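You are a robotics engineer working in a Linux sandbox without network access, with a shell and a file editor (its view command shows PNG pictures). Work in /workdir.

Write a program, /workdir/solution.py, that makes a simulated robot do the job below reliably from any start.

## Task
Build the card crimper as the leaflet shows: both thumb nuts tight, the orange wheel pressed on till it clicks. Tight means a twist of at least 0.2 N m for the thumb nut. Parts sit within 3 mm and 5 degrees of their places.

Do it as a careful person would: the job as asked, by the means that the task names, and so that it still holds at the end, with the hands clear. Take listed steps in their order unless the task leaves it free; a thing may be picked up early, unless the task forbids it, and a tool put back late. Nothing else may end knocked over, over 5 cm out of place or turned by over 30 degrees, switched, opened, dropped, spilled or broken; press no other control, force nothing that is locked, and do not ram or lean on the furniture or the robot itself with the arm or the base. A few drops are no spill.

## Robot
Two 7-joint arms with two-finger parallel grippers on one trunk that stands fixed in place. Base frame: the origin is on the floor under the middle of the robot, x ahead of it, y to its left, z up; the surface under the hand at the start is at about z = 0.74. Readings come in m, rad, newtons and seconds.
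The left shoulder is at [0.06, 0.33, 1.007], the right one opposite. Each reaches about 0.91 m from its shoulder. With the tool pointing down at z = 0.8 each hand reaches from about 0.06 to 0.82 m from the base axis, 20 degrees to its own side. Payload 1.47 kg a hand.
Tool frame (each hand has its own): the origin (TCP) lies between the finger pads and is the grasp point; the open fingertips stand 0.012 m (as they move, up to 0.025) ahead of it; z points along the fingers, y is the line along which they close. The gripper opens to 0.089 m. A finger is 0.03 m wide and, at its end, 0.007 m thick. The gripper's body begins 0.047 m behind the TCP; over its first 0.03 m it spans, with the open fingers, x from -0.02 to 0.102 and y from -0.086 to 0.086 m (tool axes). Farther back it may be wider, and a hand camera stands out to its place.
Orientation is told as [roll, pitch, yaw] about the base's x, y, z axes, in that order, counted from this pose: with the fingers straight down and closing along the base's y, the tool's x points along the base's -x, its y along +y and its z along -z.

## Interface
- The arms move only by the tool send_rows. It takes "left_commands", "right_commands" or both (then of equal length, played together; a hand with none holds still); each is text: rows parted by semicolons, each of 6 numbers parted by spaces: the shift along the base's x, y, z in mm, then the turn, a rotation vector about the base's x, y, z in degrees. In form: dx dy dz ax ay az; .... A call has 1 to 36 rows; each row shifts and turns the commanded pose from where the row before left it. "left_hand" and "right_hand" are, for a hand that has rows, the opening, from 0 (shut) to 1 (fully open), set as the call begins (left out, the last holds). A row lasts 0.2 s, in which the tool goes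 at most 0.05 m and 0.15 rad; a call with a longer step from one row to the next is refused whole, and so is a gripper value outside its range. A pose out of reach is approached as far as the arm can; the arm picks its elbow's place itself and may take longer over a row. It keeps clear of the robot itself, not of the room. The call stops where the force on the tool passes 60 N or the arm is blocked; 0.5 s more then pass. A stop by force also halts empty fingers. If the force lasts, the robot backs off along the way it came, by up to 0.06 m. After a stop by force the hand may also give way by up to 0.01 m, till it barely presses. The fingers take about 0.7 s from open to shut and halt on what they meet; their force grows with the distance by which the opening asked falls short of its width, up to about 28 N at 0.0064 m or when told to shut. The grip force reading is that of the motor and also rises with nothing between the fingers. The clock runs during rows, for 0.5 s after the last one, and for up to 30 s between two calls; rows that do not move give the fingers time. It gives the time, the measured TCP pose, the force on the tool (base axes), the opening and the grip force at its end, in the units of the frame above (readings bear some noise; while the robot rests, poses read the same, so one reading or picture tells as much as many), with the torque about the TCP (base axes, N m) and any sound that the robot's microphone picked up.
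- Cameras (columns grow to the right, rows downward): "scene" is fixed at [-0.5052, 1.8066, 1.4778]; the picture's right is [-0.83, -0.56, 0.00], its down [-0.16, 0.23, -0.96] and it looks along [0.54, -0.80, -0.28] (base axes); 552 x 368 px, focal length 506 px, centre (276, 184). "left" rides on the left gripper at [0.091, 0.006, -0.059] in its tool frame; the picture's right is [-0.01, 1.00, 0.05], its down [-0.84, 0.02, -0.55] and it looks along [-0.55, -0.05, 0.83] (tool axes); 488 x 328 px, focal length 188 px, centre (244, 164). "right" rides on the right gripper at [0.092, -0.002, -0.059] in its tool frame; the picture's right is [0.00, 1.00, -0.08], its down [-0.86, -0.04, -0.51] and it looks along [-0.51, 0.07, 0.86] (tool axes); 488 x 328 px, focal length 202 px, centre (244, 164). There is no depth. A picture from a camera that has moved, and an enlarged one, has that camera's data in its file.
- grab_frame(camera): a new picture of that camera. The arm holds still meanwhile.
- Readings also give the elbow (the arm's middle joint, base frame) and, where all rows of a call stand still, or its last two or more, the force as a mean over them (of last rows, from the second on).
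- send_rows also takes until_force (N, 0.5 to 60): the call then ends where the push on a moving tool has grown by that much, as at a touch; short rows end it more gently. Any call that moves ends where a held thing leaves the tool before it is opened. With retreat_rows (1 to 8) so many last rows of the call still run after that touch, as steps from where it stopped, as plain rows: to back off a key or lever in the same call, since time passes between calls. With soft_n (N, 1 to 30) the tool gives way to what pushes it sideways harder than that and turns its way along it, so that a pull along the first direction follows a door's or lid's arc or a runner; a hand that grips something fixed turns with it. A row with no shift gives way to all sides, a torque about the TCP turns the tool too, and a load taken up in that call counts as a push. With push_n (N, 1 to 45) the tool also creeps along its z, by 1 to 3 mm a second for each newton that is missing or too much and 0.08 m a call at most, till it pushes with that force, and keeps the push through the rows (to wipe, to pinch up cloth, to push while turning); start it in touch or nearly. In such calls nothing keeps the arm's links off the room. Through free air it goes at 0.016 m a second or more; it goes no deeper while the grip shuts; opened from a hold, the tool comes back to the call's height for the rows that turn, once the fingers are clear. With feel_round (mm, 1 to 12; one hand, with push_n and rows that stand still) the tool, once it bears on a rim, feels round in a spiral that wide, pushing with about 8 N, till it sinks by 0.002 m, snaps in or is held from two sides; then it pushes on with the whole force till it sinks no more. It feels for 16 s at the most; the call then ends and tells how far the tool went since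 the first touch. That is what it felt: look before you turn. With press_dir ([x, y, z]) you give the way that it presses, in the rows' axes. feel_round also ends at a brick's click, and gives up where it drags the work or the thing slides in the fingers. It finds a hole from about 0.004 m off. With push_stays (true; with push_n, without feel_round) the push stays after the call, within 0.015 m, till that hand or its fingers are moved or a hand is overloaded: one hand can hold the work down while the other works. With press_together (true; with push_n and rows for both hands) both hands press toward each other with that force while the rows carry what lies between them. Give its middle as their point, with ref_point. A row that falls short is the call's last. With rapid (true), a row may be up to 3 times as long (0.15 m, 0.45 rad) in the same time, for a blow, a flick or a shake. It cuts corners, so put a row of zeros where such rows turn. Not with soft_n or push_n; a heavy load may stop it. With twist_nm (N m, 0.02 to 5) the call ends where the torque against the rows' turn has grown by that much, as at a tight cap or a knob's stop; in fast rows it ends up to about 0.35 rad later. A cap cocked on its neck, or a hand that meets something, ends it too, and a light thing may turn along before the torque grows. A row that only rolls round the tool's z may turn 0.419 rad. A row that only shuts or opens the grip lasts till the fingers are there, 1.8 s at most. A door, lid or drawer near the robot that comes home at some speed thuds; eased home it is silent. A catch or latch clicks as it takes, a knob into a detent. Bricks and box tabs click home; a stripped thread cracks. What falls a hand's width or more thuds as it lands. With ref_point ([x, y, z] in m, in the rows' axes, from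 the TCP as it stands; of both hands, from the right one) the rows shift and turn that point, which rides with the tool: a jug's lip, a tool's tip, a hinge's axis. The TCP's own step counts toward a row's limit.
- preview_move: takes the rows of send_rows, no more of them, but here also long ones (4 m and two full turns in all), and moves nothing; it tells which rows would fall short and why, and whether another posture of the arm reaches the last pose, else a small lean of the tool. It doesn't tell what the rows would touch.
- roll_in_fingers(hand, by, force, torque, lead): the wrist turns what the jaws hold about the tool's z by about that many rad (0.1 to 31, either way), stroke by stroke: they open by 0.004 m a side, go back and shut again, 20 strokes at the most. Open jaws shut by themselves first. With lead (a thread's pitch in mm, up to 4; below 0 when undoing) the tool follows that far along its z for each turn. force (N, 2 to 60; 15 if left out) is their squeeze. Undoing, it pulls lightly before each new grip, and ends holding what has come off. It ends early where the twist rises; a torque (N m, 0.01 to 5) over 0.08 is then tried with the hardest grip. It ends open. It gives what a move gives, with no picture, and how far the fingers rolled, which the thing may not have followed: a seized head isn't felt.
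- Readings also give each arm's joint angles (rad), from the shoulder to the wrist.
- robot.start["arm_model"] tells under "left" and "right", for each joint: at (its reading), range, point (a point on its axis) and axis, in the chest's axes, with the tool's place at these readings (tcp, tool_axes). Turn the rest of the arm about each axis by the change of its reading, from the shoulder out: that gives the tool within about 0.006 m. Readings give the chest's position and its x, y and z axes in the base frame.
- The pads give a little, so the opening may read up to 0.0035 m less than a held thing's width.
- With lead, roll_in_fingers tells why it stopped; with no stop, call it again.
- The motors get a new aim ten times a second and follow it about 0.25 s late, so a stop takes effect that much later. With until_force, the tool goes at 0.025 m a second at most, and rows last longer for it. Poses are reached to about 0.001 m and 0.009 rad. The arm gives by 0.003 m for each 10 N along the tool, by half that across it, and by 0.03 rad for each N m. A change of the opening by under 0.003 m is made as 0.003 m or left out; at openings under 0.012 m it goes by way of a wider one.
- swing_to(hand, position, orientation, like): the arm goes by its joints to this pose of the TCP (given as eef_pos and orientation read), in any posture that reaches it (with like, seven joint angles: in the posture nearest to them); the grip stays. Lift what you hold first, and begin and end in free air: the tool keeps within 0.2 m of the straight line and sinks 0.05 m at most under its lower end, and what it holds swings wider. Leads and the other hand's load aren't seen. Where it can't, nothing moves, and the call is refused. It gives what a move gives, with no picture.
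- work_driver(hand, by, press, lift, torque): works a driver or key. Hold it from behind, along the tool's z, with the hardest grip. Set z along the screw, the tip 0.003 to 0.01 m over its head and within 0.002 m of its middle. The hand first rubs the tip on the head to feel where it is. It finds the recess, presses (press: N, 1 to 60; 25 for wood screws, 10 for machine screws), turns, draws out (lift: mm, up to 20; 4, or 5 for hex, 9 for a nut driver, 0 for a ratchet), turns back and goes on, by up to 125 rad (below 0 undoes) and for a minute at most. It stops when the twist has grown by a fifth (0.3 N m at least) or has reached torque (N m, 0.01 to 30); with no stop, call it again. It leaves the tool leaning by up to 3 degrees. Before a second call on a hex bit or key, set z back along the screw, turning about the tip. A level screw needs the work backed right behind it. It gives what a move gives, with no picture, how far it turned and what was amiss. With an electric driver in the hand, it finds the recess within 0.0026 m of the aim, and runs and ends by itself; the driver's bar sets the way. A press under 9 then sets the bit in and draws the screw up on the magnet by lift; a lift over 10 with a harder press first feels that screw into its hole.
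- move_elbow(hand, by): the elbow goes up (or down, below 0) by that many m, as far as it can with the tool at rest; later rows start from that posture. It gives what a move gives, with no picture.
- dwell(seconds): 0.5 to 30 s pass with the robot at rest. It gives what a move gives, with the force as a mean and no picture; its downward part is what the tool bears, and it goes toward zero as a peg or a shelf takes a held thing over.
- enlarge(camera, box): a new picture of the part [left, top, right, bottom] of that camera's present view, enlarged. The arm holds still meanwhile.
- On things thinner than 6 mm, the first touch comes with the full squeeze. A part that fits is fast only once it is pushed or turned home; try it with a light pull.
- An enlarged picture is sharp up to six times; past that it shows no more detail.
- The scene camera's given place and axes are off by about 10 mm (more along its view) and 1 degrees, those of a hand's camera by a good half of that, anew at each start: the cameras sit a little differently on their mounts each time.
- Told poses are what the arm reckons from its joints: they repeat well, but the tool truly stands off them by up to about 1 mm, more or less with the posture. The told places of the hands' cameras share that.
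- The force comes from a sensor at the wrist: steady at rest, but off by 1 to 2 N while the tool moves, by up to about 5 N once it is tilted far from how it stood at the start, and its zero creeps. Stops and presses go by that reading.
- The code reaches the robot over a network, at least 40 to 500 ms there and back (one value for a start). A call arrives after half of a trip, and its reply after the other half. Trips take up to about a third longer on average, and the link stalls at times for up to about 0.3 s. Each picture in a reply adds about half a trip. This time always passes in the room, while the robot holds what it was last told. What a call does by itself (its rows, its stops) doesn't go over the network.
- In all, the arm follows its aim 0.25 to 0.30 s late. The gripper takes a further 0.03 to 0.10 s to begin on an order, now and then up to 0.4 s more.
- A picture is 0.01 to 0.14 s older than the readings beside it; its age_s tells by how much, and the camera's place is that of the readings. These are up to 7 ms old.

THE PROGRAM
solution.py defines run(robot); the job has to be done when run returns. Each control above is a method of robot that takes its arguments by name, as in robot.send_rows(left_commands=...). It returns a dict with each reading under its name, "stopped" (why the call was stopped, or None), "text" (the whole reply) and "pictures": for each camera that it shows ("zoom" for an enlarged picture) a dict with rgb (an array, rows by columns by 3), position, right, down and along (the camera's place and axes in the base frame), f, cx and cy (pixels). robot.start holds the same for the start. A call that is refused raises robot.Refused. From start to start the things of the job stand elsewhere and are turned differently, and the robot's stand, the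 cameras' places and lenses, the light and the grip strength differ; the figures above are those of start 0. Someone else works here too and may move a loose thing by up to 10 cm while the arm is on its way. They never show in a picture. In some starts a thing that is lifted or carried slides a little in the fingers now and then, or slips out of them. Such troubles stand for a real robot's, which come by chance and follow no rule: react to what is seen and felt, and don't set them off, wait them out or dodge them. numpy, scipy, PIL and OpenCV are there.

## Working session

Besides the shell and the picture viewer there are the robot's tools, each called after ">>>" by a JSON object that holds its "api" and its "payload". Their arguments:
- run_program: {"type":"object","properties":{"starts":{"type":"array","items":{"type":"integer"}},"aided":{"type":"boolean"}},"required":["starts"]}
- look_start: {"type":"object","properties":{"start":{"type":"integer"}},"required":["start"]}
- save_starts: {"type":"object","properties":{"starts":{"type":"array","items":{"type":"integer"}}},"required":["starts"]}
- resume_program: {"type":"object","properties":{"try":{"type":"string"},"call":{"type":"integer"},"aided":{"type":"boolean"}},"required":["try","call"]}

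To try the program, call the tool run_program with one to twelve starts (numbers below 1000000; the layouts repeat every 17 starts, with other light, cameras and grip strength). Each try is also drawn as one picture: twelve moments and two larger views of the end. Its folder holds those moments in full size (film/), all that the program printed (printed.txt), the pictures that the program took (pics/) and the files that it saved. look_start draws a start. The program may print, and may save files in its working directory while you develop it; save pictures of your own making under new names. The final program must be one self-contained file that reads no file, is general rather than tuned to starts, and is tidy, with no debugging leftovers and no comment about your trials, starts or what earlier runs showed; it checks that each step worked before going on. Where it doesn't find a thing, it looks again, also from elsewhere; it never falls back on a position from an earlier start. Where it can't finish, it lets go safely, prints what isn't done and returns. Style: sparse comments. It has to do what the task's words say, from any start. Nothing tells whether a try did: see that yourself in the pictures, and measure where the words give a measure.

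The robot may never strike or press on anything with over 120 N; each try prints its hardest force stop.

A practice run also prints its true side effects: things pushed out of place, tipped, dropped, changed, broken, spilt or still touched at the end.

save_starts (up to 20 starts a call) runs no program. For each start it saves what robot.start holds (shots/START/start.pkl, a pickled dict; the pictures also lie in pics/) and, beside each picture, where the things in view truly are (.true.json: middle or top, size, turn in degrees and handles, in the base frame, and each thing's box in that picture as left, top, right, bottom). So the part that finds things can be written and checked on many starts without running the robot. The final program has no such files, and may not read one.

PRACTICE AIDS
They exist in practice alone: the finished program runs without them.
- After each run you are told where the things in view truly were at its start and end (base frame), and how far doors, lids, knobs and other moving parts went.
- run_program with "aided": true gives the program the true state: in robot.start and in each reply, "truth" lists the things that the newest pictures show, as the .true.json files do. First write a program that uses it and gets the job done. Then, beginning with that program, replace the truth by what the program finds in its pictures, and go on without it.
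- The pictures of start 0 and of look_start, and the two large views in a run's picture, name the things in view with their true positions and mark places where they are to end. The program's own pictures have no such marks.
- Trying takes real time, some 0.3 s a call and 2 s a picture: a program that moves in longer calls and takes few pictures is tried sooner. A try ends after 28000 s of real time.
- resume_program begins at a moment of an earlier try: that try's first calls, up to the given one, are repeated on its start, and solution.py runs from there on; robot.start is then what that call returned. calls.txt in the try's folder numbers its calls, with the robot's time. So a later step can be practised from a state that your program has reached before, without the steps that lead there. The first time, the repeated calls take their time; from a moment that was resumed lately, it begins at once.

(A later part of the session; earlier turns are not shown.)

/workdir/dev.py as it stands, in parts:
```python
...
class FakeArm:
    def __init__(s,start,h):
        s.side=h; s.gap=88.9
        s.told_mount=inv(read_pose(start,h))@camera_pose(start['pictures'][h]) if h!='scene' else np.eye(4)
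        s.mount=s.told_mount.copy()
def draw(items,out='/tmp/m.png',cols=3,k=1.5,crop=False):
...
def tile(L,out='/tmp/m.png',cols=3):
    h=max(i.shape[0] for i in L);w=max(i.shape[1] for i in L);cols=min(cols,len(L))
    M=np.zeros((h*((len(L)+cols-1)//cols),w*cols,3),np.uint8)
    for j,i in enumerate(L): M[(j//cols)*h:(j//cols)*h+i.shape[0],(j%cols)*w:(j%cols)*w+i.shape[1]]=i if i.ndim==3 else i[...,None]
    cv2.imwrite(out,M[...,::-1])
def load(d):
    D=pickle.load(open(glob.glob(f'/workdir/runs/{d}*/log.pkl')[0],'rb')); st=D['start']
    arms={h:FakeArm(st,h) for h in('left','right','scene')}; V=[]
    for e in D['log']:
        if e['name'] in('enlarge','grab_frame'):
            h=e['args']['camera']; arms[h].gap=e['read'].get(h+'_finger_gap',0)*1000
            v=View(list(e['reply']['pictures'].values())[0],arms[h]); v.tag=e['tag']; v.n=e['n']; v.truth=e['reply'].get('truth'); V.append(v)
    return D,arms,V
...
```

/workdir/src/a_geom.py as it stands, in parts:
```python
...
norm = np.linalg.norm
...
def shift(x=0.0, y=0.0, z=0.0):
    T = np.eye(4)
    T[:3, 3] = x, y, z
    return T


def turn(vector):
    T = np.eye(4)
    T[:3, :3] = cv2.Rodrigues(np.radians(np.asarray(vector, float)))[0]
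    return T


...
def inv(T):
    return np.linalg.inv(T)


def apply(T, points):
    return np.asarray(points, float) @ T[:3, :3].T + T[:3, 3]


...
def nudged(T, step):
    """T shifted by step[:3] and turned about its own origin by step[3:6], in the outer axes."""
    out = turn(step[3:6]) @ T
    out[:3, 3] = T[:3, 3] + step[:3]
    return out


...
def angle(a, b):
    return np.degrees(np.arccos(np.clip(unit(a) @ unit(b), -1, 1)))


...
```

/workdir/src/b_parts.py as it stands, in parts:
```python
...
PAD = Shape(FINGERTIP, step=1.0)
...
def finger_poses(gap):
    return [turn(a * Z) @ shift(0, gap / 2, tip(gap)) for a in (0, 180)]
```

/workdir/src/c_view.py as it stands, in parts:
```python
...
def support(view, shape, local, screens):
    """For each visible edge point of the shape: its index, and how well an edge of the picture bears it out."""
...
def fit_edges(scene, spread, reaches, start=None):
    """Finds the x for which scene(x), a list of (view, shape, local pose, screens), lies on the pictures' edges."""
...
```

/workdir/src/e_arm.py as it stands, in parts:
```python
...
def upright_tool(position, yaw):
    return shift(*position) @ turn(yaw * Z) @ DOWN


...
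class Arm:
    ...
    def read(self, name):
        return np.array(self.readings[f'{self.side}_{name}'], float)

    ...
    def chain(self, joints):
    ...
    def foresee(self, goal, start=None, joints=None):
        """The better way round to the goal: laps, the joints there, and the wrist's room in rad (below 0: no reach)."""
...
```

```bash
cd /workdir && cat > /tmp/a.py <<'E'
exec(open('/workdir/dev.py').read())
D=pickle.load(open('/workdir/runs/011_start0/log.pkl','rb'))
class R: start=D['start']
a=Arm(R,'right',dict(D['start']))
rng=np.random.default_rng(0)
def nat(g): return a.foresee(g,joints=np.array([0,-0.3,0,2.2,0,1.2,0]),start=g)
out=[]
for k in range(60):
    P=[upright_tool((rng.uniform(330,720),rng.uniform(-400,100),960),rng.uniform(-180,180)) for _ in range(2)]
    q=[nat(p) for p in P]
    if min(x[2] for x in q)<0: continue
    path=np.array([a.chain(q[0][1]+t*(q[1][1]-q[0][1]))[0] for t in np.linspace(0,1,11)])
    lin=np.linspace(P[0][:3,3],P[1][:3,3],11)
    out.append([norm(lin[0]-lin[-1]),path[:,2,3].min()-960,path[:,2,3].max()-960,norm((path[:,:3,3]-lin)[:,:2],axis=1).max(),max(angle(-Z,p[:3,2]) for p in path),abs(q[0][1][2])])
out=np.array(out); print(out.min(0),out.max(0))
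for s in range(17):
    T={}
    for f in glob.glob(f'/workdir/shots/{s}/pics/*.true.json'):
        J=json.load(open(f))
        for t in (J if isinstance(J,list) else J['things']): T[t['name']+str(np.round(t.get('middle',t.get('top')),2))]=t
    row=[]
    for n in ('crimper base','peg board','roller board','towel','leaflet'):
        for t in T.values():
            if n in t['name']: row.append(f"{n[:4]} {np.round(np.array(t.get('middle',t.get('top')))[:2]*1000)} {t.get('turn')}")
    print(s,' | '.join(row))
print(t)
E
python3 /tmp/a.py
```

```text
[19.31 -3.76  0.02  0.13  0.02  0.01] [492.7    0.09  45.92  61.84   5.59   0.83]Traceback (most recent call last):
  File "/tmp/a.py", line 20, in <module>
    for t in (J if isinstance(J,list) else J['things']): T[t['name']+str(np.round(t.get('middle',t.get('top')),2))]=t
                                                                         ~~~~~~~~^^^^^^^^^^^^^^^^^^^^^^^^^^^^^^^^
    return _wrapfunc(a, 'round', decimals=decimals, out=out)
    return _wrapit(obj, method, *args, **kwds)
    result = getattr(arr, method)(*args, **kwds)
TypeError: unsupported operand type(s) for *: 'NoneType' and 'float'
```

```bash
cd /workdir && ls shots/3/pics; head -c 900 shots/3/pics/000_scene.true.json; cat tab.py | head -30
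```

```text
000_left.json
000_left.png
000_left.true.json
000_right.json
000_right.png
000_right.true.json
000_scene.json
000_scene.png
000_scene.true.json
{"time_s": 0.0, "things": [{"name": "crimper base", "centre": [0.599, -0.08, 0.798], "size": [0.162, 0.152, 0.12], "yaw": -21.0, "tilt": 0, "foot_top_z": [0.738, 0.858], "box": [256, 168, 345, 250]}, {"name": "slotted cheek", "centre": [0.682, 0.23, 0.79], "size": [0.016, 0.065, 0.085], "yaw": 115.0, "tilt": 0, "foot_top_z": [0.747, 0.832], "box": [239, 93, 257, 134]}, {"name": "bearing block", "centre": [0.511, -0.303, 0.759], "size": [0.023, 0.02, 0.024], "yaw": -159.0, "tilt": 0, "foot_top_z": [0.747, 0.771], "box": [330, 293, 345, 311]}, {"name": "feed table", "centre": [0.689, 0.07, 0.764], "size": [0.089, 0.032, 0.041], "yaw": 99.0, "tilt": 9, "foot_top_z": [0.737, 0.791], "box": [272, 135, 308, 171]}, {"name": "slotted cheek", "centre": [0.673, 0.169, 0.79], "size": [0.016, 0.065, 0.085], "yaw": 144.0, "tilt": 0, "foot_top_z": [0.747, 0.832], "box": [256, 106, 264, 148]}, {"name":import json,pickle,collections
A=collections.defaultdict(list)
for s in range(17):
    T=json.load(open(f'shots/{s}/pics/000_right.true.json'))['things']
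    for t in T:
        A[t['name']].append((s,t))
for n,L in A.items():
    print('==',n,L[0][1].get('size'))
    if 'size' not in L[0][1]: print(L); continue
    print('; '.join(f"{s}:{t['centre'][0]:.2f},{t['centre'][1]:.2f},z{t['foot_top_z'][0]:.3f},y{t['yaw']:.0f}"+(f",T{t['tilt']}" if t['tilt'] else '')+(f" s{t['size'][0]}" if n=='crimper base' else '') for s,t in L))
```

```bash
cd /workdir && cat >> dev.py <<'E'
def truth(s):
    T={}
    for d in [s]+[k for k in range(140) if k%17==s%17]:
        for f in glob.glob(f'/workdir/shots/{d}/pics/*.true.json'):
            for t in json.load(open(f))['things']:
                if 'centre' in t: T.setdefault(t['name']+str(np.round(t['centre'][:2],2)),t)
    return list(T.values())
E
cat > /tmp/a.py <<'E'
exec(open('/workdir/dev.py').read())
L=[]
for s in range(17):
    im=np.full((330,520,3),60,np.uint8)
    P=lambda x,y:(int(300-y/2.5),int(330-(x-200)/2.5))
    for x in range(300,1000,100): cv2.line(im,P(x,800),P(x,-600),(80,80,80)); cv2.putText(im,str(x),P(x,745),0,.3,(200,200,200))
    for y in range(-500,700,100): cv2.line(im,P(200,y),P(1100,y),(80,80,80) if y else (130,130,130))
    for t in truth(s):
        c=np.array(t['centre'])*1000; z=np.array(t['size'])*1000
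        pts=apply(shift(*c)@turn(t['yaw']*Z),np.array([[1,1,0],[1,-1,0],[-1,-1,0],[-1,1,0]])*z/2)
        n=t['name']
        col={'base':(0,200,200),'board':(200,170,100),'cheek':(255,255,220),'feed':(200,100,255),'bar':(0,255,255),'red':(255,0,0),'drive':(200,200,200),'block':(255,255,0),'nut':(0,0,0),'wheel':(255,140,0),'towel':(100,255,100)}
        col=next((v for k,v in col.items() if k in n),(255,255,255))
        cv2.polylines(im,[np.array([P(*p[:2]) for p in pts])],True,col)
    cv2.putText(im,str(s),(490,320),0,.6,(255,255,255))
    L.append(im)
tile(L,cols=4)
print(set(t['name'] for s in range(17) for t in truth(s)))
E
python3 /tmp/a.py
```

```text
Traceback (most recent call last):
  File "/tmp/a.py", line 9, in <module>
    c=np.array(t['centre'])*1000; z=np.array(t['size'])*1000
                                             ~^^^^^^^^
KeyError: 'size'
```

View /tmp/m.png

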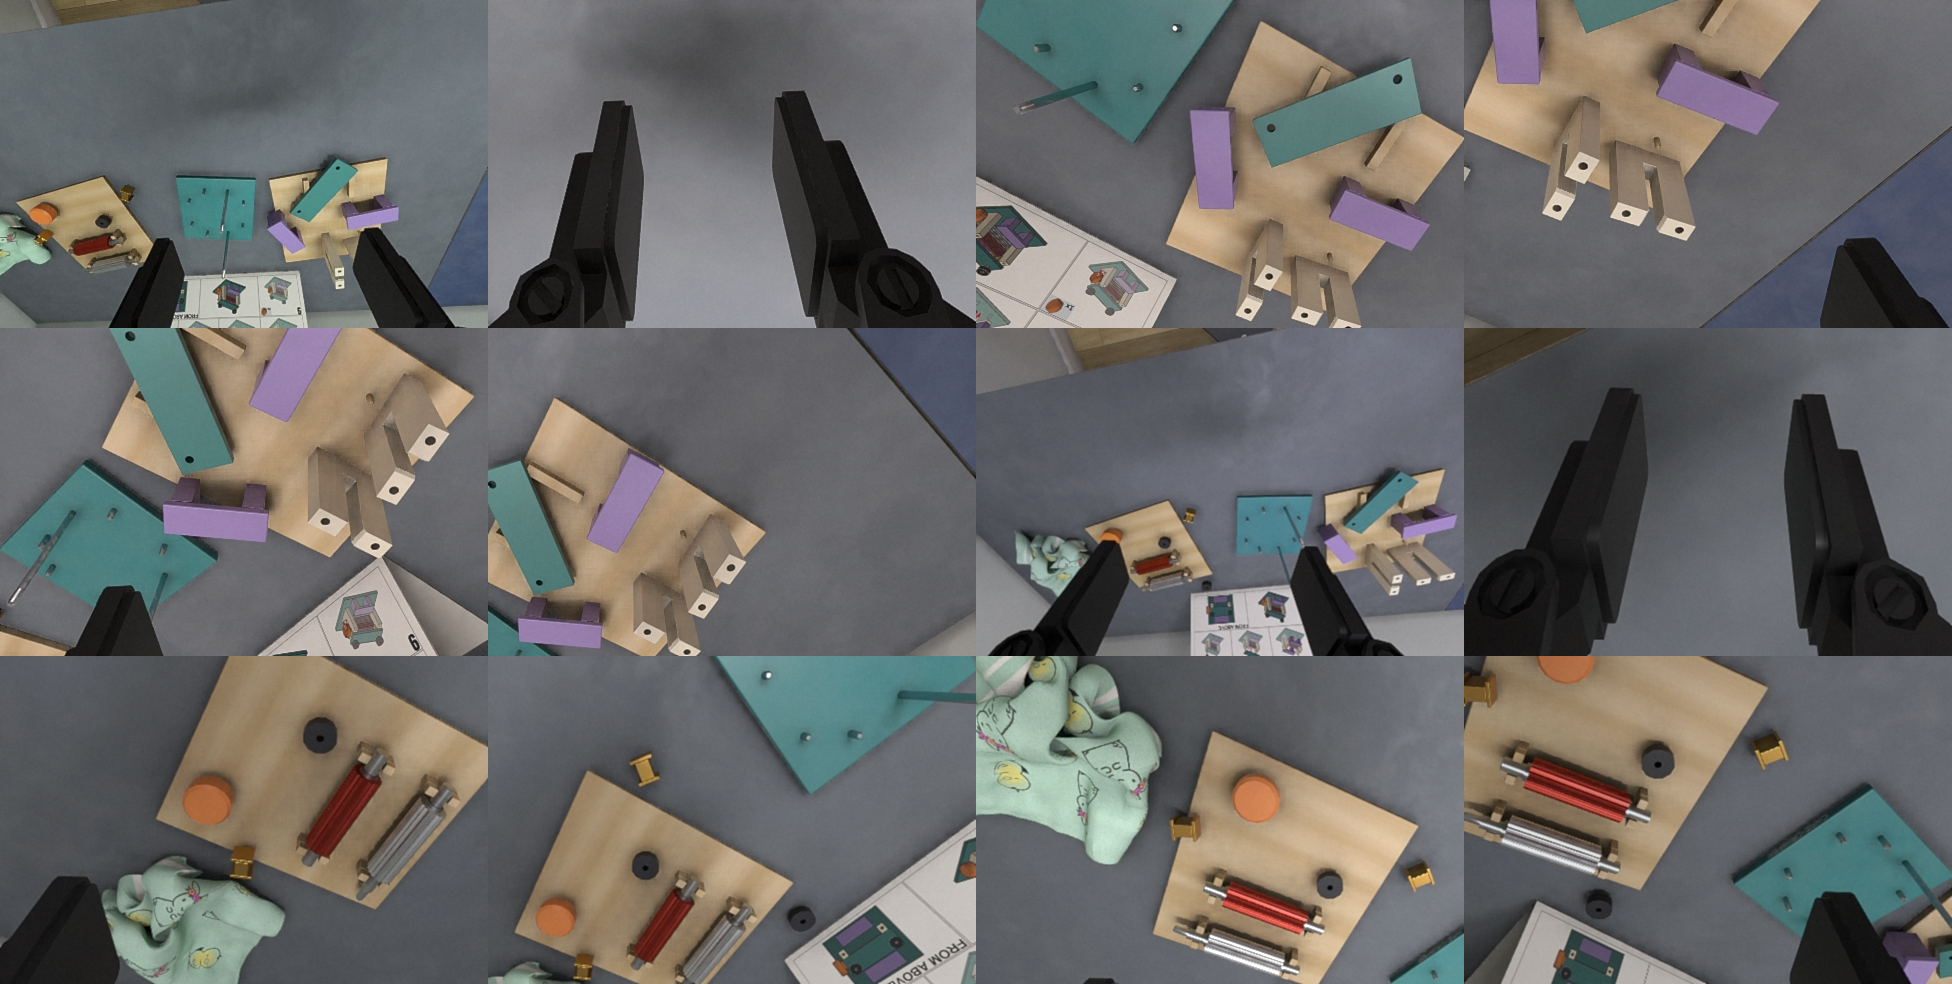

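```bash
cd /workdir && sed -i "s/z=np.array(t\['size'\])\*1000/z=np.array(t.get('size',[.02,.02,.02]))*1000/; s/turn(t\['yaw'\]\*Z)/turn(t.get('yaw',0)*Z)/" /tmp/a.py && python3 /tmp/a.py
```

```text
{'thumb nut', 'hand wheel', 'yellow t-shirt', 'slotted cheek', 'green tea towel', 'crimper base', 'long drive roller', 'red roller', 'crimper leaflet', 'roller board', 'top bar', 'peg board', 'bearing block', 'feed table'}
```

View /tmp/m.png

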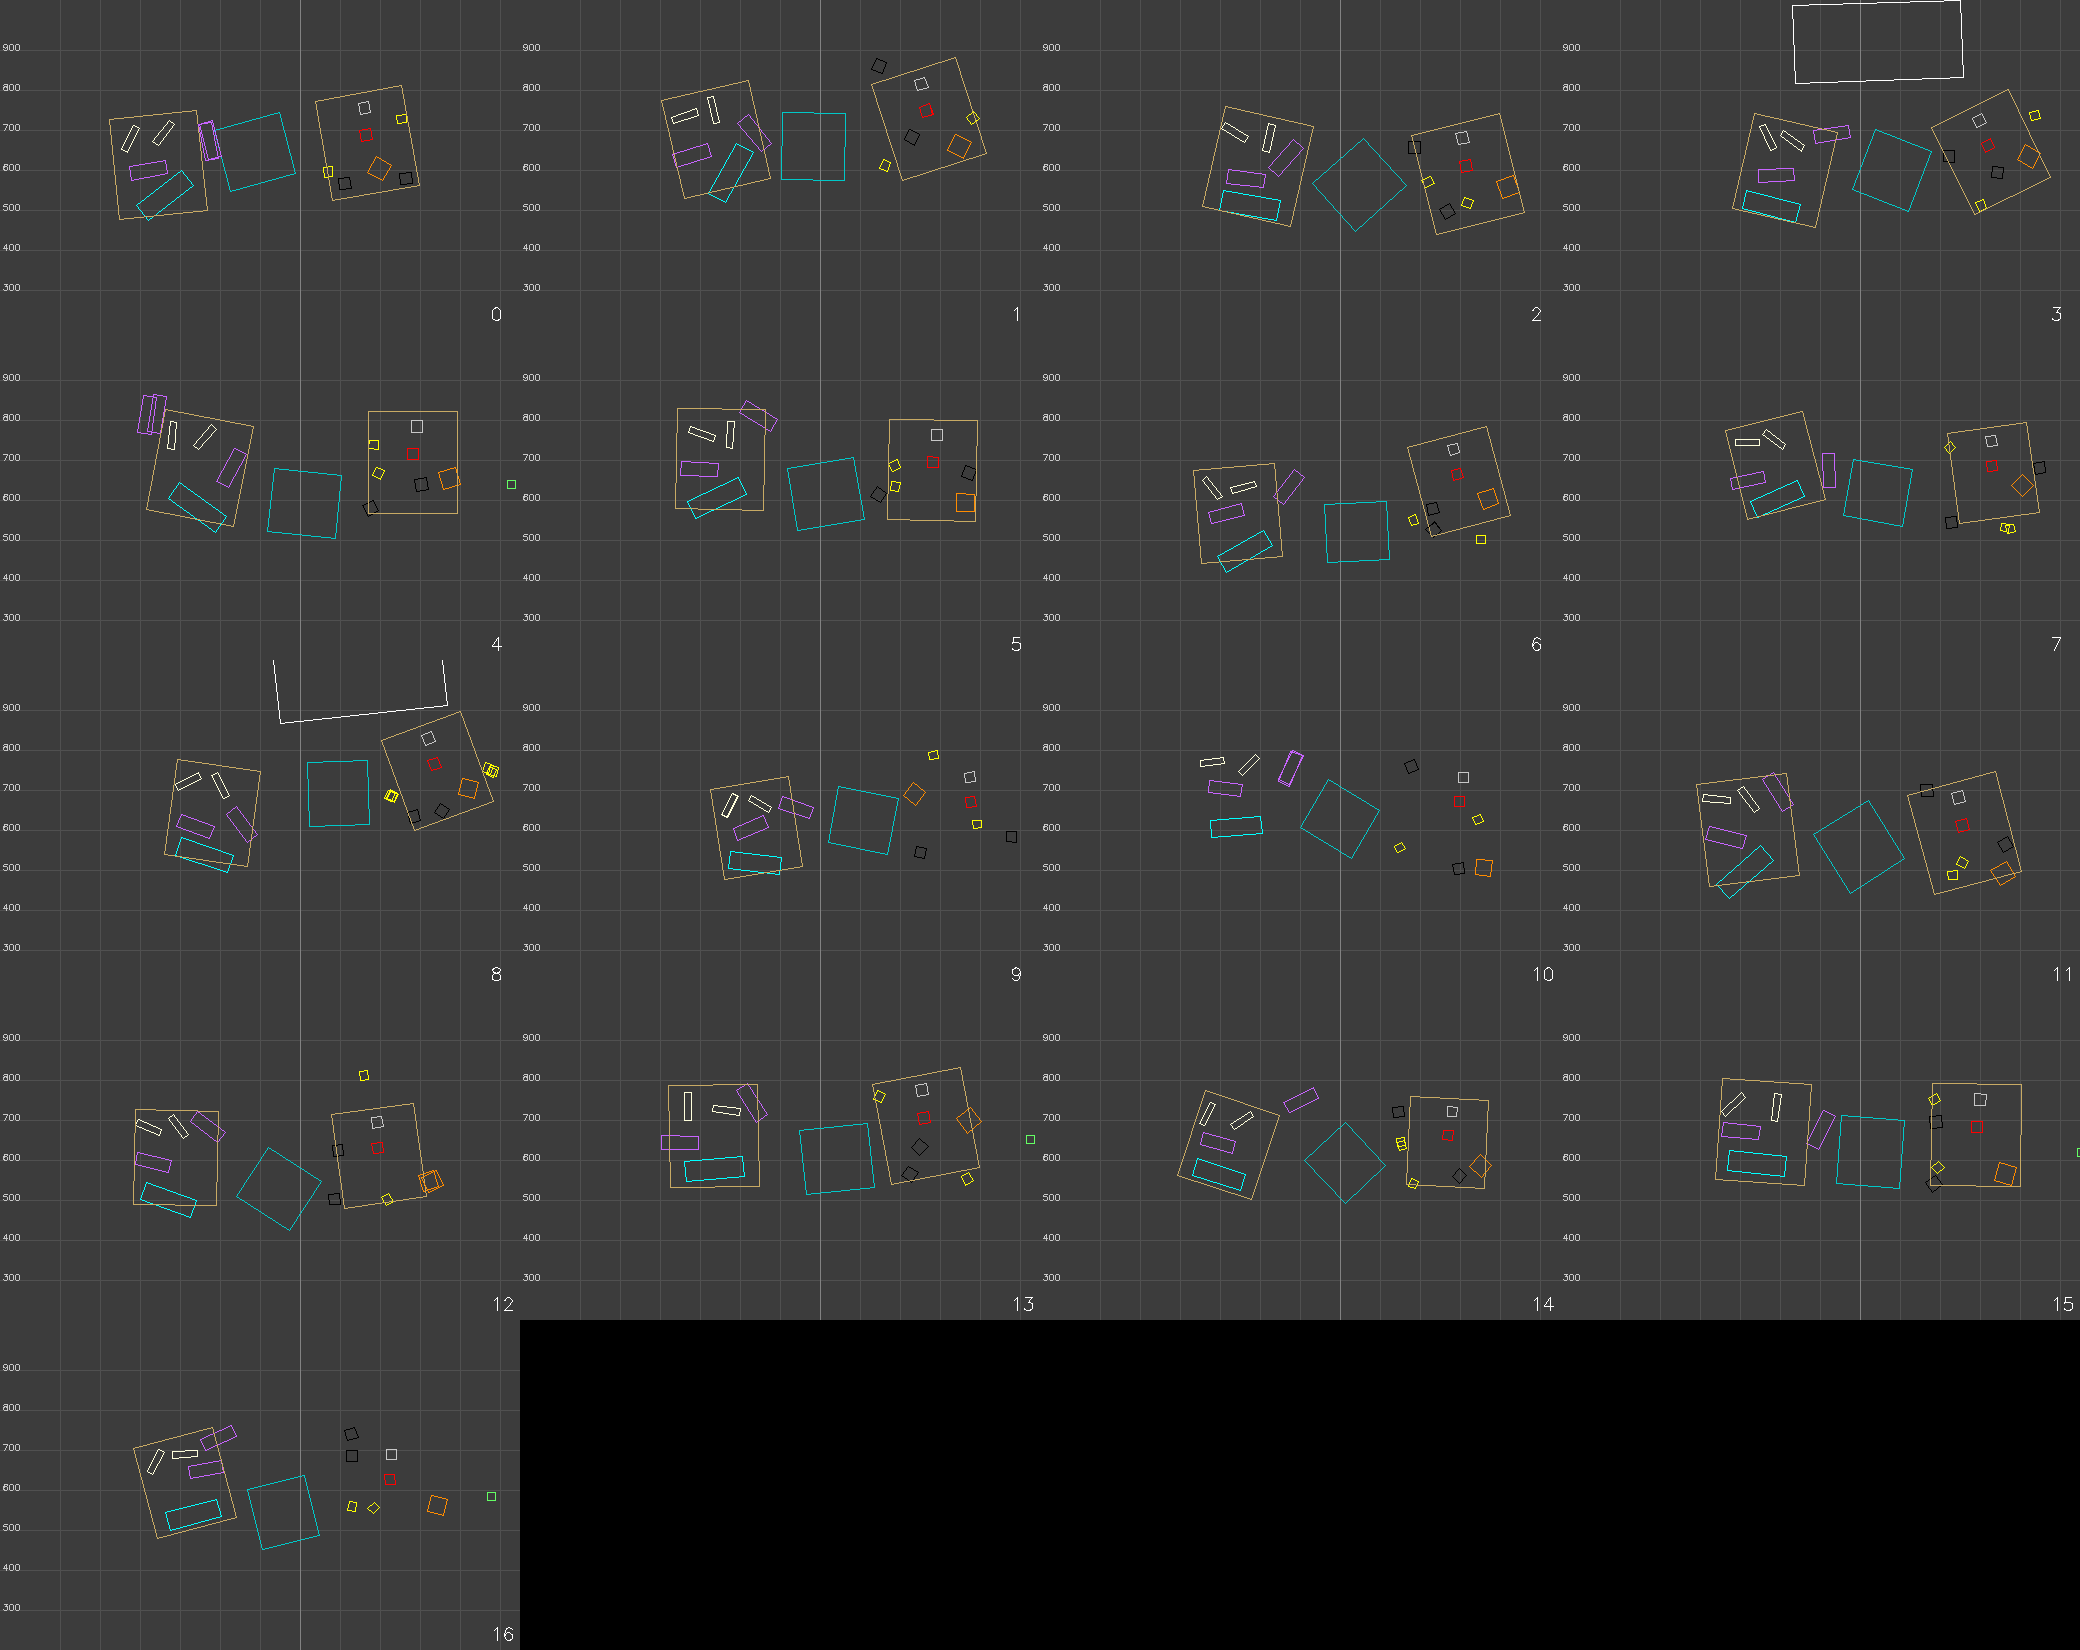

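```bash
cd /workdir && sed -i "s/s.side=h; s.gap=88.9/s.side=h; s.gap=88.9; s.grey=None/" dev.py && cat > /tmp/a.py <<'E'
exec(open('/workdir/dev.py').read())
items=[]
for d in ('011_start0','011_start1'):
    D,arms,V=load(d)
    for v in V:
        if v.tag=='finger':
            arm=v.arm
            sc=lambda x:[(v,PAD,inv(nudged(arm.told_mount,x))@f,[]) for f in finger_poses(v.gap)]
            best=None
            for dz in (-16,-8,0,8,16):
                x=fit_edges(sc,[8,8,8,.6,.6,.6],(40,28,20,14,10,7,5,3,2),np.r_[dz*arm.told_mount[:3,2],0,0,0])
                q=np.concatenate([support(*i)[1] for i in sc(x)]).mean()
                print(d,arm.side,dz,x,round(q,2),v.gap)
                if best is None or q>best[0]: best=(q,x)
            items+=sc(best[1])
draw(items,cols=2,k=1.8)
E
python3 /tmp/a.py
```

```text
011_start0 left -16 [  2.2   -1.89 -14.31  -0.66   0.1   -0.24] 0.77 36.0
011_start0 left -8 [  2.31  -1.83 -14.    -0.64   0.03  -0.22] 0.76 36.0
011_start0 left 0 [ 2.44 -1.51 -4.16 -0.39 -0.11 -0.21] 0.47 36.0
011_start0 left 8 [ 2.31 -1.15  3.78 -0.08 -0.03 -0.2 ] 0.38 36.0
011_start0 left 16 [-3.55  0.08  8.99 -0.46 -0.03  0.29] 0.3 36.0
011_start0 right -16 [  3.84  -0.19 -13.64  -0.29   0.05  -0.26] 0.77 36.0
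011_start0 right -8 [  4.05  -0.11 -11.03  -0.25  -0.1   -0.24] 0.61 36.0
011_start0 right 0 [ 0.14 -0.66 -4.28  0.12 -0.21 -0.14] 0.39 36.0
011_start0 right 8 [-7.13  1.19  4.52  0.    0.12  0.02] 0.28 36.0
011_start0 right 16 [-7.04  1.15 12.4  -0.04  0.08  0.04] 0.3 36.0
011_start1 left -16 [  5.54   2.47 -11.1   -0.05   0.07   0.16] 0.39 36.3
011_start1 left -8 [ 5.39  2.44 -7.95 -0.08  0.17  0.15] 0.41 36.3
011_start1 left 0 [ 5.21  2.43 -5.02 -0.11  0.3   0.17] 0.52 36.3
011_start1 left 8 [ 5.27  2.46  1.18 -0.07  0.31  0.16] 0.77 36.3
011_start1 left 16 [-5.4  -1.25 11.25 -0.32  0.11  0.33] 0.31 36.3
011_start1 right -16 [-3.01  1.19 -9.65  0.43  0.07  0.39] 0.32 36.1
011_start1 right -8 [-3.09  1.28 -3.91  0.44  0.08  0.43] 0.42 36.1
011_start1 right 0 [-3.5   1.69  2.43  0.86  0.46  0.38] 0.7 36.1
011_start1 right 8 [-3.51  1.69  2.42  0.86  0.47  0.39] 0.7 36.1
011_start1 right 16 [-3.25  1.37  7.11  0.53  0.17  0.4 ] 0.53 36.1
```

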